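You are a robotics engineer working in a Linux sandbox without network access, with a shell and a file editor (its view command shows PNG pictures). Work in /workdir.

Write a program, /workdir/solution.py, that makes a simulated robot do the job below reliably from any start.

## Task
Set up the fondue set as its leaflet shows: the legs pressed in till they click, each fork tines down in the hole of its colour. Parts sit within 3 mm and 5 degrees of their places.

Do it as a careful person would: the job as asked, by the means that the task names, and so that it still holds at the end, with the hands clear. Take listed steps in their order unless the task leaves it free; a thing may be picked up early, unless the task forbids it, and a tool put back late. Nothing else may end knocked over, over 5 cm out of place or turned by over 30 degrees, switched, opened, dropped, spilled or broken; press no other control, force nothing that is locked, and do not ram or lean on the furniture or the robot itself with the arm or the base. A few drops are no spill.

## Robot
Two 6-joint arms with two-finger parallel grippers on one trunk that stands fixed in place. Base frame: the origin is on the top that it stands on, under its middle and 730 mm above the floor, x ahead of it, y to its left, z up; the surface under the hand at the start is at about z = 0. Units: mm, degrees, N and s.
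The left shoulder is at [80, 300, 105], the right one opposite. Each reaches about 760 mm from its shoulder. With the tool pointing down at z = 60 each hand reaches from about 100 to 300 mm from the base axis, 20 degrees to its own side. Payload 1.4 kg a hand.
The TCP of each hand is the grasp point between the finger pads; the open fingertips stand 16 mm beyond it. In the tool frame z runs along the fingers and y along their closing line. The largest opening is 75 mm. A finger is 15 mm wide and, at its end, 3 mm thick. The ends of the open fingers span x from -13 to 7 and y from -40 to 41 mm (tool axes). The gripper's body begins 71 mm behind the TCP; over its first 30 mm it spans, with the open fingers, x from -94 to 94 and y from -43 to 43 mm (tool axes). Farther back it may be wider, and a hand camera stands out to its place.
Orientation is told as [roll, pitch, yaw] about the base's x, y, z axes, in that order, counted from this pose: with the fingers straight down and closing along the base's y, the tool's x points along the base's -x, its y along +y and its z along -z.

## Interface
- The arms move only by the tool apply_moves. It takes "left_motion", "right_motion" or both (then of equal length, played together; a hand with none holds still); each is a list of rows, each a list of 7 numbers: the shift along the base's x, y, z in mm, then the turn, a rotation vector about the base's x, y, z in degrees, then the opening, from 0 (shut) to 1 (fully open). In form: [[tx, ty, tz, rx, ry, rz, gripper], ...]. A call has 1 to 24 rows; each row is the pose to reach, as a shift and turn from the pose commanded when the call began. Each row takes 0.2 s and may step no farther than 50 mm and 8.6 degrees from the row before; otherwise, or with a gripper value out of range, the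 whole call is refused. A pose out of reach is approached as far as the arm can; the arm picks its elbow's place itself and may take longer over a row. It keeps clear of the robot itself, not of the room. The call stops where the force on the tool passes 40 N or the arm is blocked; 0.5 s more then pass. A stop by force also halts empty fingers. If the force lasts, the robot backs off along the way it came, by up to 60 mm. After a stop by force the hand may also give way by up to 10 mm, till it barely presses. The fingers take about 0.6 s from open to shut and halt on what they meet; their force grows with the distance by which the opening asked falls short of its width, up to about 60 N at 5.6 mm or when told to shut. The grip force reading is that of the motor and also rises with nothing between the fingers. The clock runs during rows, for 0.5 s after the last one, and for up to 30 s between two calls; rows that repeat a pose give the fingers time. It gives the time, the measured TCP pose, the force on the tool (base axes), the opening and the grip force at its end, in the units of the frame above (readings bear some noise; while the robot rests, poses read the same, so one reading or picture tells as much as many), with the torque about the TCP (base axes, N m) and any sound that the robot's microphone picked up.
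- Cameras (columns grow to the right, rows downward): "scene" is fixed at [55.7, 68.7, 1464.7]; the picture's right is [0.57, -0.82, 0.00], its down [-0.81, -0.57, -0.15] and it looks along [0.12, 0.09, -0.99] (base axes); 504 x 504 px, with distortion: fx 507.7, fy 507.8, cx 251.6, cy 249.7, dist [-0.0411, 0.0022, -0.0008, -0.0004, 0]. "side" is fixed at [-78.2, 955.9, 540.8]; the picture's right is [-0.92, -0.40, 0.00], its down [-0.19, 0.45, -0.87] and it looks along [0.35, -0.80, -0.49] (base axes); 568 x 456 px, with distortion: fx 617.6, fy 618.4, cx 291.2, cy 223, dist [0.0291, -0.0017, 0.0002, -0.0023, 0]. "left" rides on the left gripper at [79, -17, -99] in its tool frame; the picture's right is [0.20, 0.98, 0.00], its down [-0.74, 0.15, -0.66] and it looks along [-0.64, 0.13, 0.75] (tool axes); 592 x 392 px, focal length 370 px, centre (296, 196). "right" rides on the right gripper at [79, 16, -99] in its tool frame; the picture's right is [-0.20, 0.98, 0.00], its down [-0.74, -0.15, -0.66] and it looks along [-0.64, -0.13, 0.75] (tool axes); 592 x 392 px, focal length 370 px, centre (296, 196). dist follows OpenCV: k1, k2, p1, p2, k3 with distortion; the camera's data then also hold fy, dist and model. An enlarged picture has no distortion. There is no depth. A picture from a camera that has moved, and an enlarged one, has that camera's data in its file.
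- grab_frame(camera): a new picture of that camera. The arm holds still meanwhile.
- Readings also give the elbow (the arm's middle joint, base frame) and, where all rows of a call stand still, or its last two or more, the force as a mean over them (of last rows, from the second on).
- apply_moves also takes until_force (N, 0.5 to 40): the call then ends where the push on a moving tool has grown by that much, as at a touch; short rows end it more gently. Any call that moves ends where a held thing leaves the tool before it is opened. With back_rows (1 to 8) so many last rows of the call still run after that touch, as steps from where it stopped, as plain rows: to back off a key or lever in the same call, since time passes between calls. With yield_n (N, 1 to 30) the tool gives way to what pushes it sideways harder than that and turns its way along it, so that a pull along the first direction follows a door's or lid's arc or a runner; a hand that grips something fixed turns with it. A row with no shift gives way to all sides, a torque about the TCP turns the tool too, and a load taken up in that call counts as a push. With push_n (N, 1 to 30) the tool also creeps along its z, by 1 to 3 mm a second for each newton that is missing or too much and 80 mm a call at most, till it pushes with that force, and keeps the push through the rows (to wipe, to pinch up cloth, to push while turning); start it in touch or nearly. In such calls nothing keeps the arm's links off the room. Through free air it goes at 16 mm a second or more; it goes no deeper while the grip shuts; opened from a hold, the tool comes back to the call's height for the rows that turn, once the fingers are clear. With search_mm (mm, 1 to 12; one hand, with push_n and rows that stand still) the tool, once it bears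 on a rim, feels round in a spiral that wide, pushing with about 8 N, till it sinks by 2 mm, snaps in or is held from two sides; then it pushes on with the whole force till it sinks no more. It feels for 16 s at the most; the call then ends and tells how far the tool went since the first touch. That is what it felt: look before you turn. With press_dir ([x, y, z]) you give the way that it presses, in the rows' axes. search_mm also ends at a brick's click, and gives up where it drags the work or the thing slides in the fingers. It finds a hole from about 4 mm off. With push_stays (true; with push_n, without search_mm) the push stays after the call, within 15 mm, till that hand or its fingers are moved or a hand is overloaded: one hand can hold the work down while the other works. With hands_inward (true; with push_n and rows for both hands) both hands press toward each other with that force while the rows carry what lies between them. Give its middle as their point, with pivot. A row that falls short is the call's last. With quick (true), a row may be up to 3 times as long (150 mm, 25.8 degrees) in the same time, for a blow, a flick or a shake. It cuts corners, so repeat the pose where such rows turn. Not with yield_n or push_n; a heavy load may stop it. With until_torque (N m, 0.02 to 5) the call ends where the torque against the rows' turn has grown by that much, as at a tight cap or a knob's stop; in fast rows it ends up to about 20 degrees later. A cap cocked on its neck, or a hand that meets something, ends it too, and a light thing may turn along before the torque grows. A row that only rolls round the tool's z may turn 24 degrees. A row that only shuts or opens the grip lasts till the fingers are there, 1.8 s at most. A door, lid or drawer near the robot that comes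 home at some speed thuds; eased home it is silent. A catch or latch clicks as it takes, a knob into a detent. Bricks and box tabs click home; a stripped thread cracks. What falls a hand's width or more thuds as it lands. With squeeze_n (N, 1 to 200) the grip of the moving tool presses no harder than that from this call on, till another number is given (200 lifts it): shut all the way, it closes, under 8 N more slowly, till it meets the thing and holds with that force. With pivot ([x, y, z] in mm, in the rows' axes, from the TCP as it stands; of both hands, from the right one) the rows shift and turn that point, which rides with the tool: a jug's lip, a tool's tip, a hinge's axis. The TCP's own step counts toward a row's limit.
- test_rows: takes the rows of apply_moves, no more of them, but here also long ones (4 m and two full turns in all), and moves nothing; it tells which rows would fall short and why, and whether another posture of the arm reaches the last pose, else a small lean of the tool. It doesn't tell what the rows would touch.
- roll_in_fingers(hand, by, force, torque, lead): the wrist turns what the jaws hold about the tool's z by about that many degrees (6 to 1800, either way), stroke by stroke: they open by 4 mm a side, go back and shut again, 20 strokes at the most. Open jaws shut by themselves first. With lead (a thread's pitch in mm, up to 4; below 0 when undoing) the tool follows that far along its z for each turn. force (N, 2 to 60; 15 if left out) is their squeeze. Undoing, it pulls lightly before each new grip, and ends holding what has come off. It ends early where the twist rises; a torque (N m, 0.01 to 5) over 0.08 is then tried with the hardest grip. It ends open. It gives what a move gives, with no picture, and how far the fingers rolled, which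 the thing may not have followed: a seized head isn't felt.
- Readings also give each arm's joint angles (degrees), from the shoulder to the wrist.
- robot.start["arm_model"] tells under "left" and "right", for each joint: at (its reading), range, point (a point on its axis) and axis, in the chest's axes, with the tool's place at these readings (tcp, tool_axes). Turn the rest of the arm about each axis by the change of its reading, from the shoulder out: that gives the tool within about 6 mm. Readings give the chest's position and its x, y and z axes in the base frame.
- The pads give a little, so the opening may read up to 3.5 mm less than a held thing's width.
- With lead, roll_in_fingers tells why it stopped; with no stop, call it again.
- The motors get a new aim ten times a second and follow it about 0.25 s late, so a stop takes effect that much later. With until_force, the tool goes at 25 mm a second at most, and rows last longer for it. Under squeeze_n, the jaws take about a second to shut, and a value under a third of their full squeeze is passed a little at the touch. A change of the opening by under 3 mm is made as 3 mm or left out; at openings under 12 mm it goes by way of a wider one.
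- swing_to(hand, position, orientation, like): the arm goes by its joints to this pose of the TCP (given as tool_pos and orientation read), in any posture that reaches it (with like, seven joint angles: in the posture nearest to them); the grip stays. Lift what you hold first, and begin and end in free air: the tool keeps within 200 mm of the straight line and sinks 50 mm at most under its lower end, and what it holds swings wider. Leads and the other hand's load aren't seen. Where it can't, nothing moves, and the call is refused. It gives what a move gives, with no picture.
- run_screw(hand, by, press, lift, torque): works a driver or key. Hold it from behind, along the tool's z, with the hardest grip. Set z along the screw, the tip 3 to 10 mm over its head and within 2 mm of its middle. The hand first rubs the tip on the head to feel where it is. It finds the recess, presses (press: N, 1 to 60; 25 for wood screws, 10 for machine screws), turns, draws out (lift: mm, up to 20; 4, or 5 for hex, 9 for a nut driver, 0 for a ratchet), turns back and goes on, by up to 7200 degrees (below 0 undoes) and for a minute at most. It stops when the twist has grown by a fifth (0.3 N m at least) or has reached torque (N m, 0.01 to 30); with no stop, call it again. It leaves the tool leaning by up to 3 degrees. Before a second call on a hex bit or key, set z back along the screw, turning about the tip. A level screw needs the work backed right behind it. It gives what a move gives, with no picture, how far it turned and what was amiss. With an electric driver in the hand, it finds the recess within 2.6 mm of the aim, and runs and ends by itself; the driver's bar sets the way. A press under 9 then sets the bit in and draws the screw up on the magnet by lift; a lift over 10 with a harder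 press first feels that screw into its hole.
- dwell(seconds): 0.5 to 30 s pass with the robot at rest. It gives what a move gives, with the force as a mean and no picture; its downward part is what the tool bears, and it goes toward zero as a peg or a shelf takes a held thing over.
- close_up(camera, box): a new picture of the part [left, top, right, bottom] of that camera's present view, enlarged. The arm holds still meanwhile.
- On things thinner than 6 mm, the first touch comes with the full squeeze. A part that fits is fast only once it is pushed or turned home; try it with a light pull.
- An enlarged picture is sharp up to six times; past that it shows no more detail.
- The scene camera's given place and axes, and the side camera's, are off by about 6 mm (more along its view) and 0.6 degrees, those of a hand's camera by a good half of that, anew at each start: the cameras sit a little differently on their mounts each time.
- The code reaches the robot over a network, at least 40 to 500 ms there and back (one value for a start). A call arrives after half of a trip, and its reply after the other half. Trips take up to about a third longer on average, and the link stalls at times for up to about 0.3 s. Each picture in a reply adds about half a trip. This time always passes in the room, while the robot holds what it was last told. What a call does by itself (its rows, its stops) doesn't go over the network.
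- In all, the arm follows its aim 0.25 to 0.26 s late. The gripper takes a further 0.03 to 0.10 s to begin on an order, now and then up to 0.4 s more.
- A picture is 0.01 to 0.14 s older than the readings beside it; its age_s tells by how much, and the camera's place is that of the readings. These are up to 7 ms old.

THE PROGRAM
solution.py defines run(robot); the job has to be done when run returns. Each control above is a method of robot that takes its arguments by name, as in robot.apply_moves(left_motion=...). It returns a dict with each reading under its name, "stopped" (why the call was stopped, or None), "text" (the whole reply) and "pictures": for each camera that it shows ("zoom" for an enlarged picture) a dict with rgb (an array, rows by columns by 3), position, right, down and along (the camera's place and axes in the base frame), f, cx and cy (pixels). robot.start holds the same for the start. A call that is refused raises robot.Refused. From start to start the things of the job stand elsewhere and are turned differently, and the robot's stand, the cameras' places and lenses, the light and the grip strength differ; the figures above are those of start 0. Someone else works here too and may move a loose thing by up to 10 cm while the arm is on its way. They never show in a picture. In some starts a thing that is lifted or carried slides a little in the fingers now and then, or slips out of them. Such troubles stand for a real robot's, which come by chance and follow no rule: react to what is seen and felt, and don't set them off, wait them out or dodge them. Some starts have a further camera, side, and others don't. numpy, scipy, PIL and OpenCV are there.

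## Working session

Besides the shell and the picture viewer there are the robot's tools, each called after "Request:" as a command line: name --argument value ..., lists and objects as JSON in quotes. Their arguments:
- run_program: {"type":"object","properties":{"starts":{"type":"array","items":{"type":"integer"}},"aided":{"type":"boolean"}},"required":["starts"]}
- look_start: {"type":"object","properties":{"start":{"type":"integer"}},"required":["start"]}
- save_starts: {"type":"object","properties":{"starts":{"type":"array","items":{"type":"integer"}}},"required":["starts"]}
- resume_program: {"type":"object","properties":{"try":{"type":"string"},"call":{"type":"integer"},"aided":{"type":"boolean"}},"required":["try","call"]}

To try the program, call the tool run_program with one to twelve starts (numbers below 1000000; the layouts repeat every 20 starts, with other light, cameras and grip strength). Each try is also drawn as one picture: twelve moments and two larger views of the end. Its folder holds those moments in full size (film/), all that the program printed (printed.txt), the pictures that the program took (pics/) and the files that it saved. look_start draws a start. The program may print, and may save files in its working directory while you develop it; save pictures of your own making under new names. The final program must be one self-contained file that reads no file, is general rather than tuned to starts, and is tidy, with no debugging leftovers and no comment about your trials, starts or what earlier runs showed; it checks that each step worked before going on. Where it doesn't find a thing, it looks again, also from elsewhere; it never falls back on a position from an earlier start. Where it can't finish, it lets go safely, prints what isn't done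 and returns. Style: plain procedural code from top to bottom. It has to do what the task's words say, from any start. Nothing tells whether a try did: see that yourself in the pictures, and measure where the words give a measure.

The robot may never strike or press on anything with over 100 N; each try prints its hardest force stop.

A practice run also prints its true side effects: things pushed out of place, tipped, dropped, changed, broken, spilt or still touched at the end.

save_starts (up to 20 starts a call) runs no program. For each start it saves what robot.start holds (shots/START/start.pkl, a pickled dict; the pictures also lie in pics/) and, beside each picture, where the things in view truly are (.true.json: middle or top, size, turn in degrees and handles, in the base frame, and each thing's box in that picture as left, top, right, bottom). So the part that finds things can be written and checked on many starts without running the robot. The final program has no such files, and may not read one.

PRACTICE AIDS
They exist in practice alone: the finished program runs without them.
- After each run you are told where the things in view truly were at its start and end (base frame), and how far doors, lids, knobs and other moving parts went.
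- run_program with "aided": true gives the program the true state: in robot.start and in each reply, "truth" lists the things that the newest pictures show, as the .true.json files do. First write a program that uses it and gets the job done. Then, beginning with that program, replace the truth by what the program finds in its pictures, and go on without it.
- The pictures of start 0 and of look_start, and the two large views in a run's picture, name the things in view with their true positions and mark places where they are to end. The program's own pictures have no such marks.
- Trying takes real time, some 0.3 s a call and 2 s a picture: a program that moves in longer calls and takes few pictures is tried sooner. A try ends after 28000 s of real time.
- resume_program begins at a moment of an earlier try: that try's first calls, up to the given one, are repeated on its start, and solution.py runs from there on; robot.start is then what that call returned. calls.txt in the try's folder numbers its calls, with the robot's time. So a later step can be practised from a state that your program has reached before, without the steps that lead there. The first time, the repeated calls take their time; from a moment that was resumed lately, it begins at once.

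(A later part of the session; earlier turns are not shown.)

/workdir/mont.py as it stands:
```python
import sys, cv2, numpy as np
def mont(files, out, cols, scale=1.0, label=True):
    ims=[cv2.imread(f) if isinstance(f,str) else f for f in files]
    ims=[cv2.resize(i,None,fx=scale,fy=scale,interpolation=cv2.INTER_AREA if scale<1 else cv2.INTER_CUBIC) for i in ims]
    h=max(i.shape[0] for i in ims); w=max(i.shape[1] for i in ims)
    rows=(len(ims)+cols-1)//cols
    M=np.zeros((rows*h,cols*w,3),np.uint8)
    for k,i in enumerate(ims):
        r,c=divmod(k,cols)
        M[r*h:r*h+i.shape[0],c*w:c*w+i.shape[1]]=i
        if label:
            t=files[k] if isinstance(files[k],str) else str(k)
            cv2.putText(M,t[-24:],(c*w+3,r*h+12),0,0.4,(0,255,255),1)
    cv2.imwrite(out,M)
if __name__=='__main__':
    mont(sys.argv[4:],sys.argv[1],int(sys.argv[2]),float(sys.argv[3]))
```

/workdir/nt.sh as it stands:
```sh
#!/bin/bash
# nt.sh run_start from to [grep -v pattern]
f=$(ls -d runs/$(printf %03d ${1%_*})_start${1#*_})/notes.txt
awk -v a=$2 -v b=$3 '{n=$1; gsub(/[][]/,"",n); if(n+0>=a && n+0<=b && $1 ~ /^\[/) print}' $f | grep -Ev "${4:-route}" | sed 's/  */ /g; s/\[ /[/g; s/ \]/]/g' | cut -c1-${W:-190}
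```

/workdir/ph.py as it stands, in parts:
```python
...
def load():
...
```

Request:
run_program --starts '[100,101,102,103,104,105,106,107]' --aided true

```text
start 100: the program ran to its end; ended at 1136 s after 616 calls; force stops 0; side effects: none; picture: runs/021_start100/film.png
truly, at the start (base frame, mm): burner cup middle [216.0, 369.0, 24.0], turned -105.0 degrees; fuel tin middle [250.0, 259.0, 25.0], turned 123.0 degrees; burner lid middle [115.0, 86.0, 15.0], turned -47.0 degrees; pot ring middle [425.0, -5.0, 16.0], turned -90.0 degrees; fondue pot middle [389.0, 504.0, 41.0], turned -96.0 degrees; fondue fork middle [261.0, -19.0, 27.0], turned -90.0 degrees; fondue fork middle [261.0, 65.0, 27.0], turned -90.0 degrees; fondue fork middle [261.0, -61.0, 27.0], turned -90.0 degrees; fondue fork middle [261.0, 23.0, 27.0], turned -90.0 degrees; stand leg middle [185.0, 530.0, 60.0], turned -90.0 degrees; stand leg middle [185.0, 480.0, 60.0], turned -90.0 degrees; stand leg middle [185.0, 430.0, 60.0], turned -90.0 degrees; fondue base middle [384.0, 240.0, 45.0], turned -90.0 degrees; teal t-shirt middle [338.0, -211.0, 32.0], its own corners (two of the hem, then the upper outer ends) [[259.0, -215.0, 1.0], [331.0, -207.0, 1.0], [387.0, -309.0, 1.0], [283.0, -134.0, 1.0]], the middle of its top edge [422.0, -233.0, 5.0], 20% lying open; grey work board middle [320.0, 240.0, 16.0], turned -90.0 degrees; fondue set leaflet middle [598.0, 224.0, 133.0], turned -90.0 degrees
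truly, at the end (base frame, mm): burner cup middle [380.0, 266.0, 42.0], turned -105.0 degrees; fuel tin middle [381.0, 265.0, 47.0], turned 129.0 degrees; burner lid middle [380.0, 265.0, 64.0], turned 25.0 degrees; pot ring middle [379.0, 265.0, 116.0], turned -63.0 degrees; fondue pot middle [380.0, 266.0, 146.0], turned -90.0 degrees; fondue fork middle [437.0, 149.0, 121.0], turned 90.0 degrees; fondue fork middle [401.0, 149.0, 121.0], turned 90.0 degrees; fondue fork middle [364.0, 149.0, 121.0], turned 91.0 degrees; fondue fork middle [328.0, 149.0, 121.0], turned 91.0 degrees; stand leg middle [351.0, 215.0, 76.0], turned -165.0 degrees; stand leg middle [351.0, 315.0, 76.0], turned -138.0 degrees; stand leg middle [438.0, 265.0, 76.0], turned -142.0 degrees; teal t-shirt middle [338.0, -211.0, 32.0], its own corners (two of the hem, then the upper outer ends) [[259.0, -215.0, 1.0], [331.0, -207.0, 1.0], [387.0, -309.0, 1.0], [283.0, -134.0, 1.0]], the middle of its top edge [422.0, -233.0, 5.0], 20% lying open; grey work board middle [320.0, 240.0, 16.0], turned -90.0 degrees; fondue base middle [384.0, 240.0, 45.0], turned -90.0 degrees; lid middle [615.0, -330.0, 167.0], turned -90.0 degrees
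ok cup 69 173.7; ok tin 99 218.2; ok lid 127 262.9; ok leg 1 151 304.4; ok leg 2 174 343.1; ok leg 3 197 383.1; ok ring 226 433.4; ok pot 265 509.6; ok red fork 350 652.8; ok yellow fork 437 806.6; ok green fork 525 962.6; ok blue fork 615 1121.8; The fondue set is set up.

start 101: the program ran to its end; ended at 1134 s after 677 calls; force stops 0; side effects: none; picture: runs/021_start101/film.png
truly, at the start (base frame, mm): burner cup middle [293.0, -94.0, 24.0], turned 178.0 degrees; fuel tin middle [148.0, -270.0, 15.0], turned -175.0 degrees; burner lid middle [157.0, -349.0, 15.0], turned -95.0 degrees; pot ring middle [475.0, -405.0, 16.0], turned -90.0 degrees; fondue pot middle [400.0, 86.0, 41.0], turned 17.0 degrees; fondue fork middle [311.0, -419.0, 27.0], turned -90.0 degrees; fondue fork middle [311.0, -335.0, 27.0], turned -90.0 degrees; fondue fork middle [311.0, -461.0, 27.0], turned -90.0 degrees; fondue fork middle [311.0, -377.0, 27.0], turned -90.0 degrees; stand leg middle [235.0, 130.0, 60.0], turned -90.0 degrees; stand leg middle [235.0, 80.0, 60.0], turned -90.0 degrees; stand leg middle [235.0, 30.0, 60.0], turned -90.0 degrees; red napkin middle [365.0, 348.0, 17.0], its own corners [[344.0, 452.0, 1.0], [272.0, 335.0, 5.0], [356.0, 204.0, 26.0], [467.0, 404.0, 1.0]], 35% lying open; fondue base middle [434.0, -160.0, 45.0], turned -90.0 degrees; grey work board middle [370.0, -160.0, 16.0], turned -90.0 degrees; fondue set leaflet middle [649.0, -201.0, 133.0], turned -90.0 degrees
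truly, at the end (base frame, mm): burner cup middle [429.0, -135.0, 42.0], turned 156.0 degrees; fuel tin middle [430.0, -134.0, 47.0], turned -46.0 degrees; burner lid middle [430.0, -135.0, 64.0], turned 70.0 degrees; pot ring middle [431.0, -135.0, 116.0], turned -28.0 degrees; fondue pot middle [432.0, -135.0, 146.0], turned 90.0 degrees; fondue fork middle [487.0, -253.0, 121.0], turned 88.0 degrees; fondue fork middle [451.0, -252.0, 121.0], turned 89.0 degrees; fondue fork middle [414.0, -252.0, 121.0], turned 92.0 degrees; fondue fork middle [378.0, -251.0, 121.0], turned 92.0 degrees; stand leg middle [401.0, -185.0, 76.0], turned -149.0 degrees; stand leg middle [401.0, -85.0, 76.0], turned -128.0 degrees; stand leg middle [488.0, -135.0, 76.0], turned -128.0 degrees; red napkin middle [365.0, 348.0, 17.0], its own corners [[344.0, 452.0, 1.0], [272.0, 335.0, 5.0], [356.0, 204.0, 26.0], [467.0, 404.0, 1.0]], 35% lying open; grey work board middle [370.0, -160.0, 16.0], turned -90.0 degrees; fondue base middle [434.0, -160.0, 45.0], turned -90.0 degrees; teal t-shirt middle [388.0, -611.0, 32.0], its own corners (two of the hem, then the upper outer ends) [[309.0, -615.0, 1.0], [381.0, -607.0, 1.0], [437.0, -709.0, 1.0], [333.0, -534.0, 1.0]], the middle of its top edge [472.0, -633.0, 5.0], 20% lying open
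ok cup 70 159.0; ok tin 106 211.5; ok lid 155 298.7; ok leg 1 181 335.1; ok leg 2 205 371.0; ok leg 3 230 407.9; ok ring 258 451.1; ok pot 295 519.6; red fork: the arm was stopped on its way
ok red fork 374 636.9; yellow fork: the yellow fork doesn't go in
yellow fork: the yellow fork doesn't go down
ok yellow fork 519 866.8; ok green fork 584 970.6; ok blue fork 676 1121.1; The fondue set is set up.

start 102: the program ran to its end; ended at 1120 s after 594 calls; force stops 0; side effects: none; picture: runs/021_start102/film.png
truly, at the start (base frame, mm): burner cup middle [249.0, 325.0, 24.0], turned 17.0 degrees; fuel tin middle [115.0, 147.0, 15.0], turned -111.0 degrees; burner lid middle [240.0, 149.0, 25.0], turned -105.0 degrees; pot ring middle [425.0, -5.0, 16.0], turned -90.0 degrees; fondue pot middle [327.0, 472.0, 41.0], turned 20.0 degrees; fondue fork middle [261.0, -19.0, 27.0], turned -90.0 degrees; fondue fork middle [261.0, 65.0, 27.0], turned -90.0 degrees; fondue fork middle [261.0, -61.0, 27.0], turned -90.0 degrees; fondue fork middle [261.0, 23.0, 27.0], turned -90.0 degrees; stand leg middle [185.0, 530.0, 60.0], turned -90.0 degrees; stand leg middle [185.0, 480.0, 60.0], turned -90.0 degrees; stand leg middle [185.0, 430.0, 60.0], turned -90.0 degrees; fondue base middle [384.0, 240.0, 45.0], turned -90.0 degrees; teal t-shirt middle [338.0, -211.0, 32.0], its own corners (two of the hem, then the upper outer ends) [[259.0, -215.0, 1.0], [331.0, -207.0, 1.0], [387.0, -309.0, 1.0], [283.0, -134.0, 1.0]], the middle of its top edge [422.0, -233.0, 5.0], 20% lying open; grey work board middle [320.0, 240.0, 16.0], turned -90.0 degrees; fondue set leaflet middle [595.0, 240.0, 133.0], turned -90.0 degrees
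truly, at the end (base frame, mm): burner cup middle [380.0, 265.0, 42.0], turned -1.0 degrees; fuel tin middle [381.0, 265.0, 47.0], turned -66.0 degrees; burner lid middle [381.0, 265.0, 64.0], turned -65.0 degrees; pot ring middle [380.0, 264.0, 116.0], turned -47.0 degrees; fondue pot middle [380.0, 265.0, 146.0], turned -89.0 degrees; fondue fork middle [437.0, 149.0, 121.0], turned 89.0 degrees; fondue fork middle [400.0, 149.0, 121.0], turned 87.0 degrees; fondue fork middle [364.0, 149.0, 121.0], turned 88.0 degrees; fondue fork middle [328.0, 148.0, 121.0], turned 94.0 degrees; stand leg middle [351.0, 215.0, 76.0], turned -164.0 degrees; stand leg middle [351.0, 315.0, 76.0], turned -143.0 degrees; stand leg middle [438.0, 265.0, 76.0], turned -139.0 degrees; teal t-shirt middle [338.0, -211.0, 32.0], its own corners (two of the hem, then the upper outer ends) [[259.0, -215.0, 1.0], [331.0, -207.0, 1.0], [387.0, -309.0, 1.0], [283.0, -134.0, 1.0]], the middle of its top edge [422.0, -233.0, 5.0], 20% lying open; grey work board middle [320.0, 240.0, 16.0], turned -90.0 degrees; fondue base middle [384.0, 240.0, 45.0], turned -90.0 degrees; fondue set leaflet middle [595.0, 240.0, 133.0], turned -90.0 degrees
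ok cup 77 192.9; ok tin 106 239.5; ok lid 134 283.1; ok leg 1 183 378.5; ok leg 2 207 417.6; ok leg 3 231 457.6; ok ring 259 502.3; ok pot 294 569.9; ok red fork 356 674.6; ok yellow fork 434 816.4; ok green fork 509 949.6; blue fork: the arm was stopped on its way
ok blue fork 593 1102.8; The fondue set is set up.

start 103: the program ran to its end; ended at 1139 s after 572 calls; force stops 0; side effects: none; picture: runs/021_start103/film.png
truly, at the start (base frame, mm): burner cup middle [257.0, 403.0, 24.0], turned -167.0 degrees; fuel tin middle [215.0, 329.0, 25.0], turned -170.0 degrees; burner lid middle [168.0, 215.0, 25.0], turned 83.0 degrees; pot ring middle [425.0, 45.0, 16.0], turned -90.0 degrees; fondue pot middle [384.0, 548.0, 41.0], turned -127.0 degrees; fondue fork middle [261.0, 31.0, 27.0], turned -90.0 degrees; fondue fork middle [261.0, 115.0, 27.0], turned -90.0 degrees; fondue fork middle [261.0, -11.0, 27.0], turned -90.0 degrees; fondue fork middle [261.0, 73.0, 27.0], turned -90.0 degrees; stand leg middle [185.0, 580.0, 60.0], turned -90.0 degrees; stand leg middle [185.0, 530.0, 60.0], turned -90.0 degrees; stand leg middle [185.0, 480.0, 60.0], turned -90.0 degrees; fondue base middle [384.0, 290.0, 45.0], turned -90.0 degrees; grey work board middle [320.0, 290.0, 16.0], turned -90.0 degrees; teal t-shirt middle [338.0, -161.0, 32.0], its own corners (two of the hem, then the upper outer ends) [[259.0, -165.0, 1.0], [331.0, -157.0, 1.0], [387.0, -259.0, 1.0], [283.0, -84.0, 1.0]], the middle of its top edge [422.0, -183.0, 5.0], 20% lying open; fondue set leaflet middle [595.0, 290.0, 133.0], turned -90.0 degrees
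truly, at the end (base frame, mm): burner cup middle [380.0, 315.0, 42.0], turned 171.0 degrees; fuel tin middle [381.0, 315.0, 47.0], turned 176.0 degrees; burner lid middle [381.0, 315.0, 64.0], turned 107.0 degrees; pot ring middle [380.0, 316.0, 116.0], turned -53.0 degrees; fondue pot middle [379.0, 316.0, 146.0], turned -91.0 degrees; fondue fork middle [437.0, 198.0, 121.0], turned 93.0 degrees; fondue fork middle [400.0, 198.0, 121.0], turned 92.0 degrees; fondue fork middle [364.0, 198.0, 121.0], turned 91.0 degrees; fondue fork middle [329.0, 198.0, 121.0], turned 90.0 degrees; stand leg middle [351.0, 265.0, 76.0], turned -157.0 degrees; stand leg middle [351.0, 365.0, 76.0], turned -132.0 degrees; stand leg middle [438.0, 315.0, 76.0], turned -143.0 degrees; grey work board middle [320.0, 290.0, 16.0], turned -90.0 degrees; fondue base middle [384.0, 290.0, 45.0], turned -90.0 degrees; teal t-shirt middle [338.0, -161.0, 32.0], its own corners (two of the hem, then the upper outer ends) [[259.0, -165.0, 1.0], [331.0, -157.0, 1.0], [387.0, -259.0, 1.0], [283.0, -84.0, 1.0]], the middle of its top edge [422.0, -183.0, 5.0], 20% lying open; fondue set leaflet middle [595.0, 290.0, 133.0], turned -90.0 degrees
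ok cup 68 173.3; ok tin 97 222.0; ok lid 124 265.9; ok leg 1 148 308.0; ok leg 2 173 351.4; ok leg 3 198 394.7; ok ring 225 440.7; ok pot 291 578.8; ok red fork 381 737.5; ok yellow fork 448 877.1; ok green fork 520 1017.2; ok blue fork 571 1123.8; The fondue set is set up.

start 104: the program ran to its end; ended at 188 s after 77 calls; force stops 0; side effects: none; picture: runs/021_start104/film.png
truly, at the start (base frame, mm): burner cup middle [213.0, 187.0, 24.0], turned 11.0 degrees; fuel tin middle [92.0, 120.0, 15.0], turned -127.0 degrees; burner lid middle [244.0, 304.0, 25.0], turned 79.0 degrees; pot ring middle [425.0, 45.0, 16.0], turned -90.0 degrees; fondue pot middle [306.0, 531.0, 41.0], turned 58.0 degrees; fondue fork middle [261.0, 31.0, 27.0], turned -90.0 degrees; fondue fork middle [261.0, 115.0, 27.0], turned -90.0 degrees; fondue fork middle [261.0, -11.0, 27.0], turned -90.0 degrees; fondue fork middle [261.0, 73.0, 27.0], turned -90.0 degrees; stand leg middle [185.0, 580.0, 60.0], turned -90.0 degrees; stand leg middle [185.0, 530.0, 60.0], turned -90.0 degrees; stand leg middle [185.0, 480.0, 60.0], turned -90.0 degrees; fondue base middle [384.0, 290.0, 45.0], turned -90.0 degrees; grey work board middle [320.0, 290.0, 16.0], turned -90.0 degrees; teal t-shirt middle [338.0, -161.0, 32.0], its own corners (two of the hem, then the upper outer ends) [[259.0, -165.0, 1.0], [331.0, -157.0, 1.0], [387.0, -259.0, 1.0], [283.0, -84.0, 1.0]], the middle of its top edge [422.0, -183.0, 5.0], 20% lying open; fondue set leaflet middle [595.0, 290.0, 133.0], turned -90.0 degrees
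truly, at the end (base frame, mm): burner cup middle [381.0, 315.0, 42.0], turned 43.0 degrees; fuel tin middle [100.0, 41.0, 15.0], turned -126.0 degrees; burner lid middle [244.0, 304.0, 25.0], turned 79.0 degrees; pot ring middle [425.0, 45.0, 16.0], turned -90.0 degrees; fondue pot middle [306.0, 531.0, 41.0], turned 58.0 degrees; fondue fork middle [261.0, 31.0, 27.0], turned -90.0 degrees; fondue fork middle [261.0, 115.0, 27.0], turned -90.0 degrees; fondue fork middle [261.0, -11.0, 27.0], turned -90.0 degrees; fondue fork middle [261.0, 73.0, 27.0], turned -90.0 degrees; stand leg middle [185.0, 580.0, 60.0], turned -90.0 degrees; stand leg middle [185.0, 530.0, 60.0], turned -90.0 degrees; stand leg middle [185.0, 480.0, 60.0], turned -90.0 degrees; grey work board middle [320.0, 290.0, 16.0], turned -90.0 degrees; fondue base middle [384.0, 290.0, 45.0], turned -90.0 degrees; teal t-shirt middle [338.0, -161.0, 32.0], its own corners (two of the hem, then the upper outer ends) [[259.0, -165.0, 1.0], [331.0, -157.0, 1.0], [387.0, -259.0, 1.0], [283.0, -84.0, 1.0]], the middle of its top edge [422.0, -183.0, 5.0], 20% lying open; fondue set leaflet middle [595.0, 290.0, 133.0], turned -90.0 degrees
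ok cup 72 175.4; tin: there is no free way for the arm
tin: there is no free way for the arm
tin: there is no free way for the arm
tin: there is no free way for the arm
tin: there is no free way for the arm
tin: there is no free way for the arm
tin: there is no free way for the arm
tin: there is no free way for the arm
tin: there is no free way for the arm
tin: there is no free way for the arm
tin: there is no free way for the arm
tin: there is no free way for the arm
tin: there is no free way for the arm
tin: there is no free way for the arm
tin: there is no free way for the arm
tin: there is no free way for the arm
Stopped: the tin couldn't be set in its place. Not done: tin, lid, leg 1, leg 2, leg 3, ring, pot, red fork, yellow fork, green fork, blue fork.

start 105: the program ran to its end; ended at 1044 s after 601 calls; force stops 0; side effects: none; picture: runs/021_start105/film.png
truly, at the start (base frame, mm): burner cup middle [257.0, 393.0, 24.0], turned -171.0 degrees; fuel tin middle [220.0, 295.0, 25.0], turned -90.0 degrees; burner lid middle [169.0, 215.0, 25.0], turned -122.0 degrees; pot ring middle [425.0, 45.0, 16.0], turned -90.0 degrees; fondue pot middle [365.0, 515.0, 41.0], turned 0.0 degrees; fondue fork middle [261.0, 31.0, 27.0], turned -90.0 degrees; fondue fork middle [261.0, 115.0, 27.0], turned -90.0 degrees; fondue fork middle [261.0, -11.0, 27.0], turned -90.0 degrees; fondue fork middle [261.0, 73.0, 27.0], turned -90.0 degrees; stand leg middle [185.0, 580.0, 60.0], turned -90.0 degrees; stand leg middle [185.0, 530.0, 60.0], turned -90.0 degrees; stand leg middle [185.0, 480.0, 60.0], turned -90.0 degrees; fondue base middle [384.0, 290.0, 45.0], turned -90.0 degrees; grey work board middle [320.0, 290.0, 16.0], turned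 -90.0 degrees; teal t-shirt middle [338.0, -161.0, 32.0], its own corners (two of the hem, then the upper outer ends) [[259.0, -165.0, 1.0], [331.0, -157.0, 1.0], [387.0, -259.0, 1.0], [283.0, -84.0, 1.0]], the middle of its top edge [422.0, -183.0, 5.0], 20% lying open; fondue set leaflet middle [598.0, 290.0, 133.0], turned -90.0 degrees
truly, at the end (base frame, mm): burner cup middle [379.0, 315.0, 42.0], turned 162.0 degrees; fuel tin middle [379.0, 315.0, 47.0], turned -87.0 degrees; burner lid middle [379.0, 315.0, 64.0], turned -105.0 degrees; pot ring middle [378.0, 315.0, 116.0], turned -52.0 degrees; fondue pot middle [379.0, 316.0, 146.0], turned -89.0 degrees; fondue fork middle [436.0, 199.0, 121.0], turned 86.0 degrees; fondue fork middle [400.0, 198.0, 121.0], turned 90.0 degrees; fondue fork middle [364.0, 199.0, 121.0], turned 92.0 degrees; fondue fork middle [328.0, 199.0, 121.0], turned 88.0 degrees; stand leg middle [351.0, 265.0, 76.0], turned -161.0 degrees; stand leg middle [438.0, 315.0, 76.0], turned -153.0 degrees; stand leg middle [351.0, 365.0, 76.0], turned -130.0 degrees; grey work board middle [320.0, 290.0, 16.0], turned -90.0 degrees; fondue base middle [384.0, 290.0, 45.0], turned -90.0 degrees; teal t-shirt middle [338.0, -161.0, 32.0], its own corners (two of the hem, then the upper outer ends) [[259.0, -165.0, 1.0], [331.0, -157.0, 1.0], [387.0, -259.0, 1.0], [283.0, -84.0, 1.0]], the middle of its top edge [422.0, -183.0, 5.0], 20% lying open; fondue set leaflet middle [598.0, 290.0, 133.0], turned -90.0 degrees
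ok cup 83 210.5; ok tin 119 257.4; ok lid 147 295.9; ok leg 1 171 331.8; ok leg 2 195 366.2; ok leg 3 241 440.8; ok ring 269 482.7; ok pot 310 556.5; ok red fork 373 652.1; ok yellow fork 459 790.4; ok green fork 519 899.9; ok blue fork 600 1030.8; The fondue set is set up.

start 106: the program ran to its end; ended at 1069 s after 610 calls; force stops 0; side effects: none; picture: runs/021_start106/film.png
truly, at the start (base frame, mm): burner cup middle [285.0, 364.0, 24.0], turned 33.0 degrees; fuel tin middle [177.0, 161.0, 15.0], turned 54.0 degrees; burner lid middle [278.0, 265.0, 25.0], turned 146.0 degrees; pot ring middle [475.0, -5.0, 16.0], turned -90.0 degrees; fondue pot middle [415.0, 465.0, 41.0], turned 0.0 degrees; fondue fork middle [311.0, -19.0, 27.0], turned -90.0 degrees; fondue fork middle [311.0, 65.0, 27.0], turned -90.0 degrees; fondue fork middle [311.0, -61.0, 27.0], turned -90.0 degrees; fondue fork middle [311.0, 23.0, 27.0], turned -90.0 degrees; stand leg middle [235.0, 530.0, 60.0], turned -90.0 degrees; stand leg middle [235.0, 480.0, 60.0], turned -90.0 degrees; stand leg middle [235.0, 430.0, 60.0], turned -90.0 degrees; fondue base middle [434.0, 240.0, 45.0], turned -90.0 degrees; teal t-shirt middle [388.0, -211.0, 32.0], its own corners (two of the hem, then the upper outer ends) [[309.0, -215.0, 1.0], [381.0, -207.0, 1.0], [437.0, -309.0, 1.0], [333.0, -134.0, 1.0]], the middle of its top edge [472.0, -233.0, 5.0], 20% lying open; grey work board middle [370.0, 240.0, 16.0], turned -90.0 degrees; fondue set leaflet middle [645.0, 240.0, 133.0], turned -90.0 degrees
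truly, at the end (base frame, mm): burner cup middle [430.0, 266.0, 42.0], turned 3.0 degrees; fuel tin middle [429.0, 267.0, 47.0], turned 98.0 degrees; burner lid middle [430.0, 265.0, 64.0], turned 145.0 degrees; pot ring middle [430.0, 266.0, 116.0], turned -59.0 degrees; fondue pot middle [431.0, 264.0, 146.0], turned -88.0 degrees; fondue fork middle [487.0, 149.0, 121.0], turned 90.0 degrees; fondue fork middle [451.0, 149.0, 121.0], turned 92.0 degrees; fondue fork middle [415.0, 149.0, 121.0], turned 95.0 degrees; fondue fork middle [378.0, 147.0, 121.0], turned 90.0 degrees; stand leg middle [401.0, 215.0, 76.0], turned -154.0 degrees; stand leg middle [401.0, 315.0, 76.0], turned -133.0 degrees; stand leg middle [488.0, 265.0, 76.0], turned -134.0 degrees; grey work board middle [370.0, 240.0, 16.0], turned -90.0 degrees; teal t-shirt middle [388.0, -211.0, 32.0], its own corners (two of the hem, then the upper outer ends) [[309.0, -215.0, 1.0], [381.0, -207.0, 1.0], [437.0, -309.0, 1.0], [333.0, -134.0, 1.0]], the middle of its top edge [472.0, -233.0, 5.0], 20% lying open; fondue base middle [434.0, 240.0, 45.0], turned -90.0 degrees; fondue set leaflet middle [645.0, 240.0, 133.0], turned -90.0 degrees
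ok cup 67 157.6; ok tin 96 202.4; ok lid 123 241.3; ok leg 1 148 280.1; ok leg 2 172 318.0; ok leg 3 197 357.1; ok ring 225 401.8; ok pot 262 473.8; ok red fork 339 593.5; ok yellow fork 431 749.1; ok green fork 506 880.9; blue fork: the arm was stopped on its way
ok blue fork 609 1055.3; The fondue set is set up.

start 107: the program ran to its end; ended at 1407 s after 423 calls; force stops 0; side effects: none; picture: runs/021_start107/film.png
truly, at the start (base frame, mm): burner cup middle [152.0, 44.0, 14.0], turned -6.0 degrees; fuel tin middle [278.0, 268.0, 25.0], turned -120.0 degrees; burner lid middle [287.0, 164.0, 25.0], turned 60.0 degrees; pot ring middle [475.0, -55.0, 16.0], turned -90.0 degrees; fondue pot middle [416.0, 447.0, 41.0], turned -157.0 degrees; fondue fork middle [311.0, -69.0, 27.0], turned -90.0 degrees; fondue fork middle [311.0, 15.0, 27.0], turned -90.0 degrees; fondue fork middle [311.0, -111.0, 27.0], turned -90.0 degrees; fondue fork middle [311.0, -27.0, 27.0], turned -90.0 degrees; stand leg middle [235.0, 480.0, 60.0], turned -90.0 degrees; stand leg middle [235.0, 430.0, 60.0], turned -90.0 degrees; stand leg middle [235.0, 380.0, 60.0], turned -90.0 degrees; teal t-shirt middle [388.0, -261.0, 32.0], its own corners (two of the hem, then the upper outer ends) [[309.0, -265.0, 1.0], [381.0, -257.0, 1.0], [437.0, -359.0, 1.0], [333.0, -184.0, 1.0]], the middle of its top edge [472.0, -283.0, 5.0], 20% lying open; red napkin middle [365.0, 698.0, 17.0], its own corners [[344.0, 802.0, 1.0], [272.0, 685.0, 5.0], [356.0, 554.0, 26.0], [467.0, 754.0, 1.0]], 35% lying open; lid middle [665.0, -230.0, 167.0], turned -90.0 degrees; glass storage jar middle [665.0, -230.0, 82.0], turned -90.0 degrees
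truly, at the end (base frame, mm): burner cup middle [440.0, 208.0, 48.0], turned 58.0 degrees; fuel tin middle [321.0, 215.0, 32.0], turned 1.0 degrees; burner lid middle [287.0, 164.0, 25.0], turned 60.0 degrees; pot ring middle [475.0, -55.0, 16.0], turned -90.0 degrees; fondue pot middle [416.0, 447.0, 41.0], turned -157.0 degrees; fondue fork middle [311.0, -69.0, 27.0], turned -90.0 degrees; fondue fork middle [311.0, 15.0, 27.0], turned -90.0 degrees; fondue fork middle [311.0, -111.0, 27.0], turned -90.0 degrees; fondue fork middle [311.0, -27.0, 27.0], turned -90.0 degrees; stand leg middle [235.0, 480.0, 60.0], turned -90.0 degrees; stand leg middle [235.0, 430.0, 60.0], turned -90.0 degrees; stand leg middle [235.0, 380.0, 60.0], turned -90.0 degrees; teal t-shirt middle [388.0, -261.0, 32.0], its own corners (two of the hem, then the upper outer ends) [[309.0, -265.0, 1.0], [381.0, -257.0, 1.0], [437.0, -359.0, 1.0], [333.0, -184.0, 1.0]], the middle of its top edge [472.0, -283.0, 5.0], 20% lying open; grey work board middle [370.0, 190.0, 16.0], turned -90.0 degrees; fondue base middle [434.0, 190.0, 45.0], turned -90.0 degrees; lid middle [665.0, -230.0, 167.0], turned -90.0 degrees
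ok cup 80 205.4; tin: the tin slipped out of the fingers
tin: the fingers didn't shut on the tin
tin: the fingers didn't shut on the tin
tin: the tin is no longer where it was
tin: there is no way to bring the tin to its place
tin: the tin is no longer where it was
tin: the tin is no longer where it was
tin: the tin is no longer where it was
tin: there is no way to bring the tin to its place
tin: there is no way to bring the tin to its place
tin: there is no way to bring the tin to its place
tin: there is no way to bring the tin to its place
tin: there is no way to bring the tin to its place
tin: there is no way to bring the tin to its place
tin: there is no way to bring the tin to its place
tin: there is no way to bring the tin to its place
Stopped: the tin couldn't be set in its place. Not done: tin, lid, leg 1, leg 2, leg 3, ring, pot, red fork, yellow fork, green fork, blue fork.
```

```bash
cd /workdir && W=170 ./nt.sh 21_104 68 77 'evidence' | head -40
```

```text
[68] play left 6 168.20 at [387.18 310.82 94.42] lag [0.87 0.39 -0.92] F [0.9, 1.1, -1.6] w 61.60 0.00 
[68] viewpoints left 603 -7.52 [0.88 0.81]
[68] route 51.18 ends [23.24 64.16] tried 0 0 0.30
[69] play left 3 170.60 at [354.8 306.97 133.46] lag [2.19 0.79 -0.01] F [1.6, 0.6, 1.5] w 61.60 0.00 
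[70] route 57.80 ends [64.09 28.32] tried 0 0 0.30
[71] play left 20 175.40 at [378. 312.36 101.59] lag [-1.61 -1.47 0.] F [2.4, 0.0, 0.4] w 61.60 0.10 
[72] base 0.98 [-0.27 0.32 -0.06 0.11 -0.11 0.09]
[72] base 0.92 [-0.15 -0.32 -0.38 -0.02 -0.06 -0.19]
[72] part cup 2 0.86 0.57 [0.16 -1.12 -2. 0.18 1.37 0.] [387.03 310.13 25.56]
[72] in place? cup [0.87 0.21 -1.74] [0.56 0.62 -0.]
[72] viewpoints left 220 -10.73 [1. 1.]
[72] route 352.59 ends [30.23 24.27] tried 40.00 70.00 0.15
[73] play left 13 180.00 at [113.77 109.41 65.54] lag [-1.94 1.73 0.34] F [-0.7, 1.7, 0.3] w 61.60 0.10 
[74] route 112.08 ends [22.45 24.91] tried 40.00 0.00 0.15
[75] play left 13 183.40 at [92.48 127.41 68.88] lag [0.13 0.51 -0.35] F [2.9, -1.6, 2.0] w 61.60 0.10 
[76] part tin 2 0.01 0.07 [11.98 -11.36 8.12 -10.07 13.27 -0.] [100.43 98.85 8.96]
[76] part tin 2 0.07 0.10 [-10.62 -21.98 17.06 6.57 -1.86 -0.] [83.03 93.99 17.2]
[76] route 10661.03 ends [-19.04 68.] tried 40.00 0.00 0.15
[76] FAILED tin there is no free way for the arm
[76] route 10670.39 ends [-18.64 68.] tried 40.00 0.00 0.15
[76] FAILED tin there is no free way for the arm
[76] route 10674.13 ends [-18.48 68.] tried 40.00 0.00 0.15
[76] FAILED tin there is no free way for the arm
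[76] route 10675.63 ends [-18.42 68.] tried 40.00 0.00 0.15
[76] FAILED tin there is no free way for the arm
[76] route 10676.23 ends [-18.39 68.] tried 40.00 0.00 0.15
[76] FAILED tin there is no free way for the arm
[76] route 10676.47 ends [-18.38 68.] tried 40.00 0.00 0.15
[76] FAILED tin there is no free way for the arm
[76] route 10676.57 ends [-18.38 68.] tried 40.00 0.00 0.15
[76] FAILED tin there is no free way for the arm
[76] route 10676.61 ends [-18.37 68.] tried 40.00 0.00 0.15
[76] FAILED tin there is no free way for the arm
[76] route 10676.62 ends [-18.37 68.] tried 40.00 0.00 0.15
[76] FAILED tin there is no free way for the arm
[76] route 10676.63 ends [-18.37 68.] tried 40.00 0.00 0.15
[76] FAILED tin there is no free way for the arm
[76] route 10676.63 ends [-18.37 68.] tried 40.00 0.00 0.15
[76] FAILED tin there is no free way for the arm
[76] route 10676.63 ends [-18.37 68.] tried 40.00 0.00 0.15
```

```bash
cd /workdir && W=170 ./nt.sh 21_107 78 125 'route|evidence|viewpoints|leads (lid|leg|ring|pot|.* fork)' | head -70
```

```text
[79] play left 20 205.40 at [402.67 230.68 97.03] lag [0.13 0.46 0.8] F [-5.6, 1.7, -1.5] w 61.90 0.00 
[80] base 0.95 [0.6 1.05 -0.09 0.03 0.07 0.08]
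[80] base 0.90 [-0.28 -1.05 -0.06 0.15 0.05 -0.23]
[80] part cup 2 0.85 0.58 [-0.86 0.52 0.06 0.43 0.89 0.] [411.48 227.04 25.7]
[80] in place? cup [-1.18 -0.24 -1.6] [0.93 0.27 -0.]
[81] play left 6 208.70 at [267.14 293.94 114.68] lag [-0.2 1.15 1.34] F [2.3, -1.9, 1.4] w 61.90 0.20 
[83] play left 15 212.90 at [233.15 275.17 109.12] lag [-0.37 -1.57 -0.73] F [3.2, -1.2, 1.2] w 61.90 0.00 
[84] part tin 2 0.76 0.55 [-3.45 0.8 1.56 0.73 0.77 -0.] [257.26 280.74 11.56]
[84] in place? tin [-155.26 53.27 -20.14] [0.81 0.69 -0.]
[84] grasp tin [34, 0] 0.98 0.98
[85] play left 3 215.90 at [257.54 280.5 109.79] lag [-0.07 0.04 0.11] F [-3.0, 0.6, -1.0] w 59.00 0.10 
[86] part tin 1 0.85 0.90 [2.22 -1.07 -1.75 0. 0.08 -0.] [259.72 279.42 9.81]
[87] play left 6 218.70 at [260.19 279.61 77.34] lag [0.33 0.21 -0.53] F [-0.9, -0.6, 0.6] w 59.00 0.00 
[88] part tin 1 0.86 0.93 [-0.3 -0.11 0.13 0.02 0.09 -0.] [259.39 279.32 9.94]
[89] play left 6 221.60 at [258.85 279. 48.39] lag [-0.76 -0.26 0.38] F [-0.1, 0.5, 1.9] w 59.00 0.00 
[90] play left 2 223.00 at [258.64 279.31 48.08] lag [-0.96 0.04 0.08] F [-0.5, -0.2, 0.7] w 41.00 56.80 
[91] play left 7 225.20 at [258.38 279.13 92.7] lag [-1.21 -0.15 -0.29] F [-4.0, 0.5, -1.9] w 41.00 55.60 
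[92] held tin near [0.82 -0.07 -0.05 -0.09 0.28 0.01] gain 1.00 0.85 [0.82 -0.08 -0.06 -0.14 0.31 -0.]
[92] place tin 36 0.98 [412.79 227.22 35.2 0. 0. 0.34]
[93] play left 8 228.20 at [347.7 254.04 118.09] lag [-64.39 26.59 2.86] F [-3.6, 1.5, -2.0] w 0.00 40.90 stopped in row 5 (left hand): the held thing left the tool; the 
[93] FAILED tin the tin slipped out of the fingers
[94] play left 2 229.60 at [347.7 254.04 118.09] lag [-0. 0. 0.] F [-0.7, 0.9, 0.1] w 14.00 0.00 
[95] play left 22 234.80 at [-16.96 507.45 210.92] lag [0.48 -0.01 1.14] F [0.0, 1.6, 0.8] w 14.00 0.20 
[96] play right 19 239.40 at [16.16 -490.96 207.76] lag [-0.81 2.12 -1.35] F [1.5, 2.5, -3.7] w 74.90 0.10 
[106] leads tin 0.50 0.56[417. 232. 49.]89 0.43[297. 231. 32.]89 0.41[310. 225. 32.]89
[107] play left 19 258.00 at [241.55 311.52 212.37] lag [-1.37 -1.41 0.34] F [0.7, 0.4, 1.1] w 14.00 0.10 
[108] play right 19 262.60 at [250.03 -284.22 207.53] lag [-1.07 3.12 -1.65] F [1.1, -1.1, 0.0] w 74.90 0.10 
[109] play left 6 265.20 at [335.51 248.5 166.33] lag [-2.51 0.7 0.02] F [5.6, -0.6, 3.3] w 14.00 0.00 
[111] play left 23 271.10 at [402.79 221.06 131.14] lag [1.33 -0.52 0.33] F [2.1, -0.6, 1.6] w 14.00 0.10 
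[112] part tin 2 0.67 0.45 [-4.17 -2.28 -1.51 -9.29 13.44 2.05] [398.85 217.5 52.59]
[112] part tin 2 0.32 0.29 [-1.49 -3.25 0.94 -12.45 12.94 -2.16] [423.46 234.26 43.31]
[112] part tin 2 0.58 0.44 [-4.72 -5.05 0.23 -18.61 23.6 -2.59] [398.76 217.16 58.74]
[112] part tin 2 0.31 0.36 [3.25 -5.35 -3.23 -15.51 16.41 -10.52] [429.32 229.39 37.71]
[112] in place? tin [-0.08 0.19 -2.97] [155.53 -0.41 89.7]
[112] grasp tin [0, 0] -1.00 0.98
[112] grasp tin [0, 0] -1.00 0.99
[112] grasp tin [34, 18] 0.55 0.17
[113] play left 24 285.20 at [355.3 245.02 107.32] lag [0.99 -1.25 -0.87] F [2.6, 0.1, 2.0] w 59.80 0.00 
[114] play left 17 289.50 at [402.52 222.32 120.77] lag [0.36 0.36 -0.49] F [-0.8, 0.3, -0.7] w 59.80 0.00 
[115] part tin 1 0.61 0.50 [2.34 1.78 0.16 -0. -0. -0.01] [401.1 218.94 58.9]
[116] play left 6 292.10 at [405.24 222.86 92.02] lag [0.74 -0.84 0.57] F [3.0, -1.6, 0.7] w 59.80 0.10 
[117] part tin 1 0.57 0.30 [0.85 2.19 0.15 -0. 0. -0.01] [401.95 221.13 59.05]
[118] play left 2 293.80 at [405.09 225.63 91.08] lag [-0.25 -0.26 -0.5] F [2.1, -1.8, 1.0] w 59.80 0.10 
[119] play left 6 295.90 at [405.03 226.63 61.84] lag [-0.3 0.73 0.25] F [-2.5, 0.1, 0.8] w 59.80 0.10 
[120] play left 2 297.20 at [405.63 227.15 61.63] lag [0.3 1.23 0.05] F [-1.8, -0.5, 2.0] w 52.20 55.50 
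[120] FAILED tin the fingers didn't shut on the tin
[121] play left 2 298.60 at [404.93 226.81 61.01] lag [-0.4 0.93 -0.55] F [-0.2, -0.7, 0.9] w 66.20 0.10 
[122] play left 8 301.10 at [405.07 227.05 115.25] lag [0.17 0.23 -0.78] F [0.2, -0.3, -2.4] w 66.20 0.10 
[123] play left 6 303.50 at [421.25 247.46 133.68] lag [-0.65 0.53 1.77] F [-3.9, 0.5, -1.9] w 66.20 0.00 
[125] play left 15 307.80 at [380.98 245.28 124.11] lag [0.41 -0.15 -0.41] F [5.4, -1.2, 2.6] w 66.20 0.10 
```

```bash
cd /workdir && cat rl.py show.py | head -70; python3 - <<'E'
import pickle,numpy as np
log=pickle.load(open('runs/021_start107/log.pkl','rb'));last={}
for i,(n,r) in enumerate(log):
    for t in r.get('truth',[]):
        if t['name'] in('fuel tin','burner cup'):
            v=(tuple(t['centre']),t['tilt'],t['yaw'])
            if last.get(t['name'])!=v: print(i,t['name'],v); last[t['name']]=v
E
```

```text
import pickle,cv2,glob,numpy as np,sys
from mont import mont
for _f in sorted(glob.glob('src/[a-x]_*.py')): exec(compile(open(_f).read(),_f,'exec'))
np.set_printoptions(precision=2,suppress=True,linewidth=200)
DEV={'n':0}
def mark(*a):pass
def note(*a):pass
def rundir(r):
    if isinstance(r,str) and r.startswith('runs'): return r
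    r=str(r).split('_');return sorted(glob.glob('runs/%03d_start%s'%(int(r[0]),r[1] if len(r)>1 else '*')))[0]
class Run:
    def __init__(s,r):
        s.d=rundir(r);s.log=pickle.load(open(s.d+'/log.pkl','rb'));s.marks=pickle.load(open(s.d+'/marks.pkl','rb'))
    def pic(s,n,cam=None):
        P=s.log[n][1]['pictures'];p=dict(P[cam] if cam else list(P.values())[0]);p['rgb']=cv2.imdecode(p['rgb'],1)[:,:,::-1].copy();return p
    def im(s,n): return s.pic(n)['rgb'][:,:,::-1].copy()
    def ids(s): return [(i,r['kw'].get('camera')) for i,(n,r) in enumerate(s.log) if i and r['pictures']]
def dots(im,uv,col=(0,255,255),s=1,r=1.0):
    for u in np.reshape(uv,(-1,2)):
        if np.all(np.abs(u)<5000): cv2.circle(im,(int(round(((u[0]+.5)*s-.5)*16)),int(round(((u[1]+.5)*s-.5)*16))),int(16*r),col,-1,cv2.LINE_AA,4)
# usage: show.py run cols scale ids...   (ids may be a-b ranges); draws the last fit of each shape on each picture
from rl import *
R=Run(sys.argv[1]);cols=int(sys.argv[2]);sc=float(sys.argv[3]);have=dict(R.ids());ids=[];plain=False;crop=None
for a in sys.argv[4:]:
    if a=='plain': plain=True
    elif a.startswith('crop='): crop=list(map(int,a[5:].split(',')))
    elif a.startswith('cam='): ids=[i for i in ids if have[i] in a[4:].split(',')]
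    elif '-' in a: lo,hi=map(int,a.split('-'));ids+=[i for i in have if lo<=i<=hi]
    elif int(a) in have: ids.append(int(a))
ims=[]
for n in ids:
    im=cv2.resize(R.im(n),None,fx=sc,fy=sc,interpolation=cv2.INTER_CUBIC if sc>=1 else cv2.INTER_AREA);fits={}
    for _,k,d in R.marks:
        if k=='fit':
            for f in d:
                if f[0]==n: fits[f[4]]=f
    t=str(n)
    for name,f in fits.items():
        if not plain: dots(im,f[1][f[2]>0],(0,255,0) if name=='base_shape' else (255,0,255),sc,0.8)
        t+=' %s %.2f'%(name[:4],f[5])
    if crop: im=im[int(crop[1]*sc):int(crop[3]*sc),int(crop[0]*sc):int(crop[2]*sc)].copy()
    cv2.putText(im,t,(3,im.shape[0]-5),0,0.45,(0,0,0),3);cv2.putText(im,t,(3,im.shape[0]-5),0,0.45,(0,255,255),1);ims.append(im)
mont(ims,'v/a.png',cols,1,False);print(ids)
0 burner cup ((152.0, 44.0, 14.0), 0, -6.0)
0 fuel tin ((278.0, 268.0, 25.0), 0, -120.0)
64 burner cup ((152.0, 44.0, 58.0), 0, -6.0)
65 burner cup ((152.0, 44.0, 59.0), 0, -6.0)
66 burner cup ((426.0, 216.0, 74.0), 1, 43.0)
68 burner cup ((430.0, 216.0, 61.0), 1, 43.0)
70 burner cup ((429.0, 215.0, 56.0), 1, 43.0)
72 burner cup ((429.0, 215.0, 46.0), 1, 43.0)
73 burner cup ((429.0, 215.0, 43.0), 0, 43.0)
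75 burner cup ((429.0, 215.0, 42.0), 0, 43.0)
91 fuel tin ((277.0, 268.0, 70.0), 0, -120.0)
93 fuel tin ((321.0, 215.0, 32.0), 90, 1.0)
120 burner cup ((430.0, 214.0, 42.0), 1, 44.0)
121 burner cup ((431.0, 214.0, 42.0), 0, 44.0)
133 burner cup ((435.0, 213.0, 49.0), 16, 59.0)
134 burner cup ((443.0, 207.0, 49.0), 5, 57.0)
135 burner cup ((440.0, 208.0, 48.0), 16, 58.0)
```

```bash
cd /workdir && python3 show.py 21_107 3 0.8 110 112 117 124 126 129 >/dev/null 2>&1; ls v/a.png
```

```text
v/a.png
```

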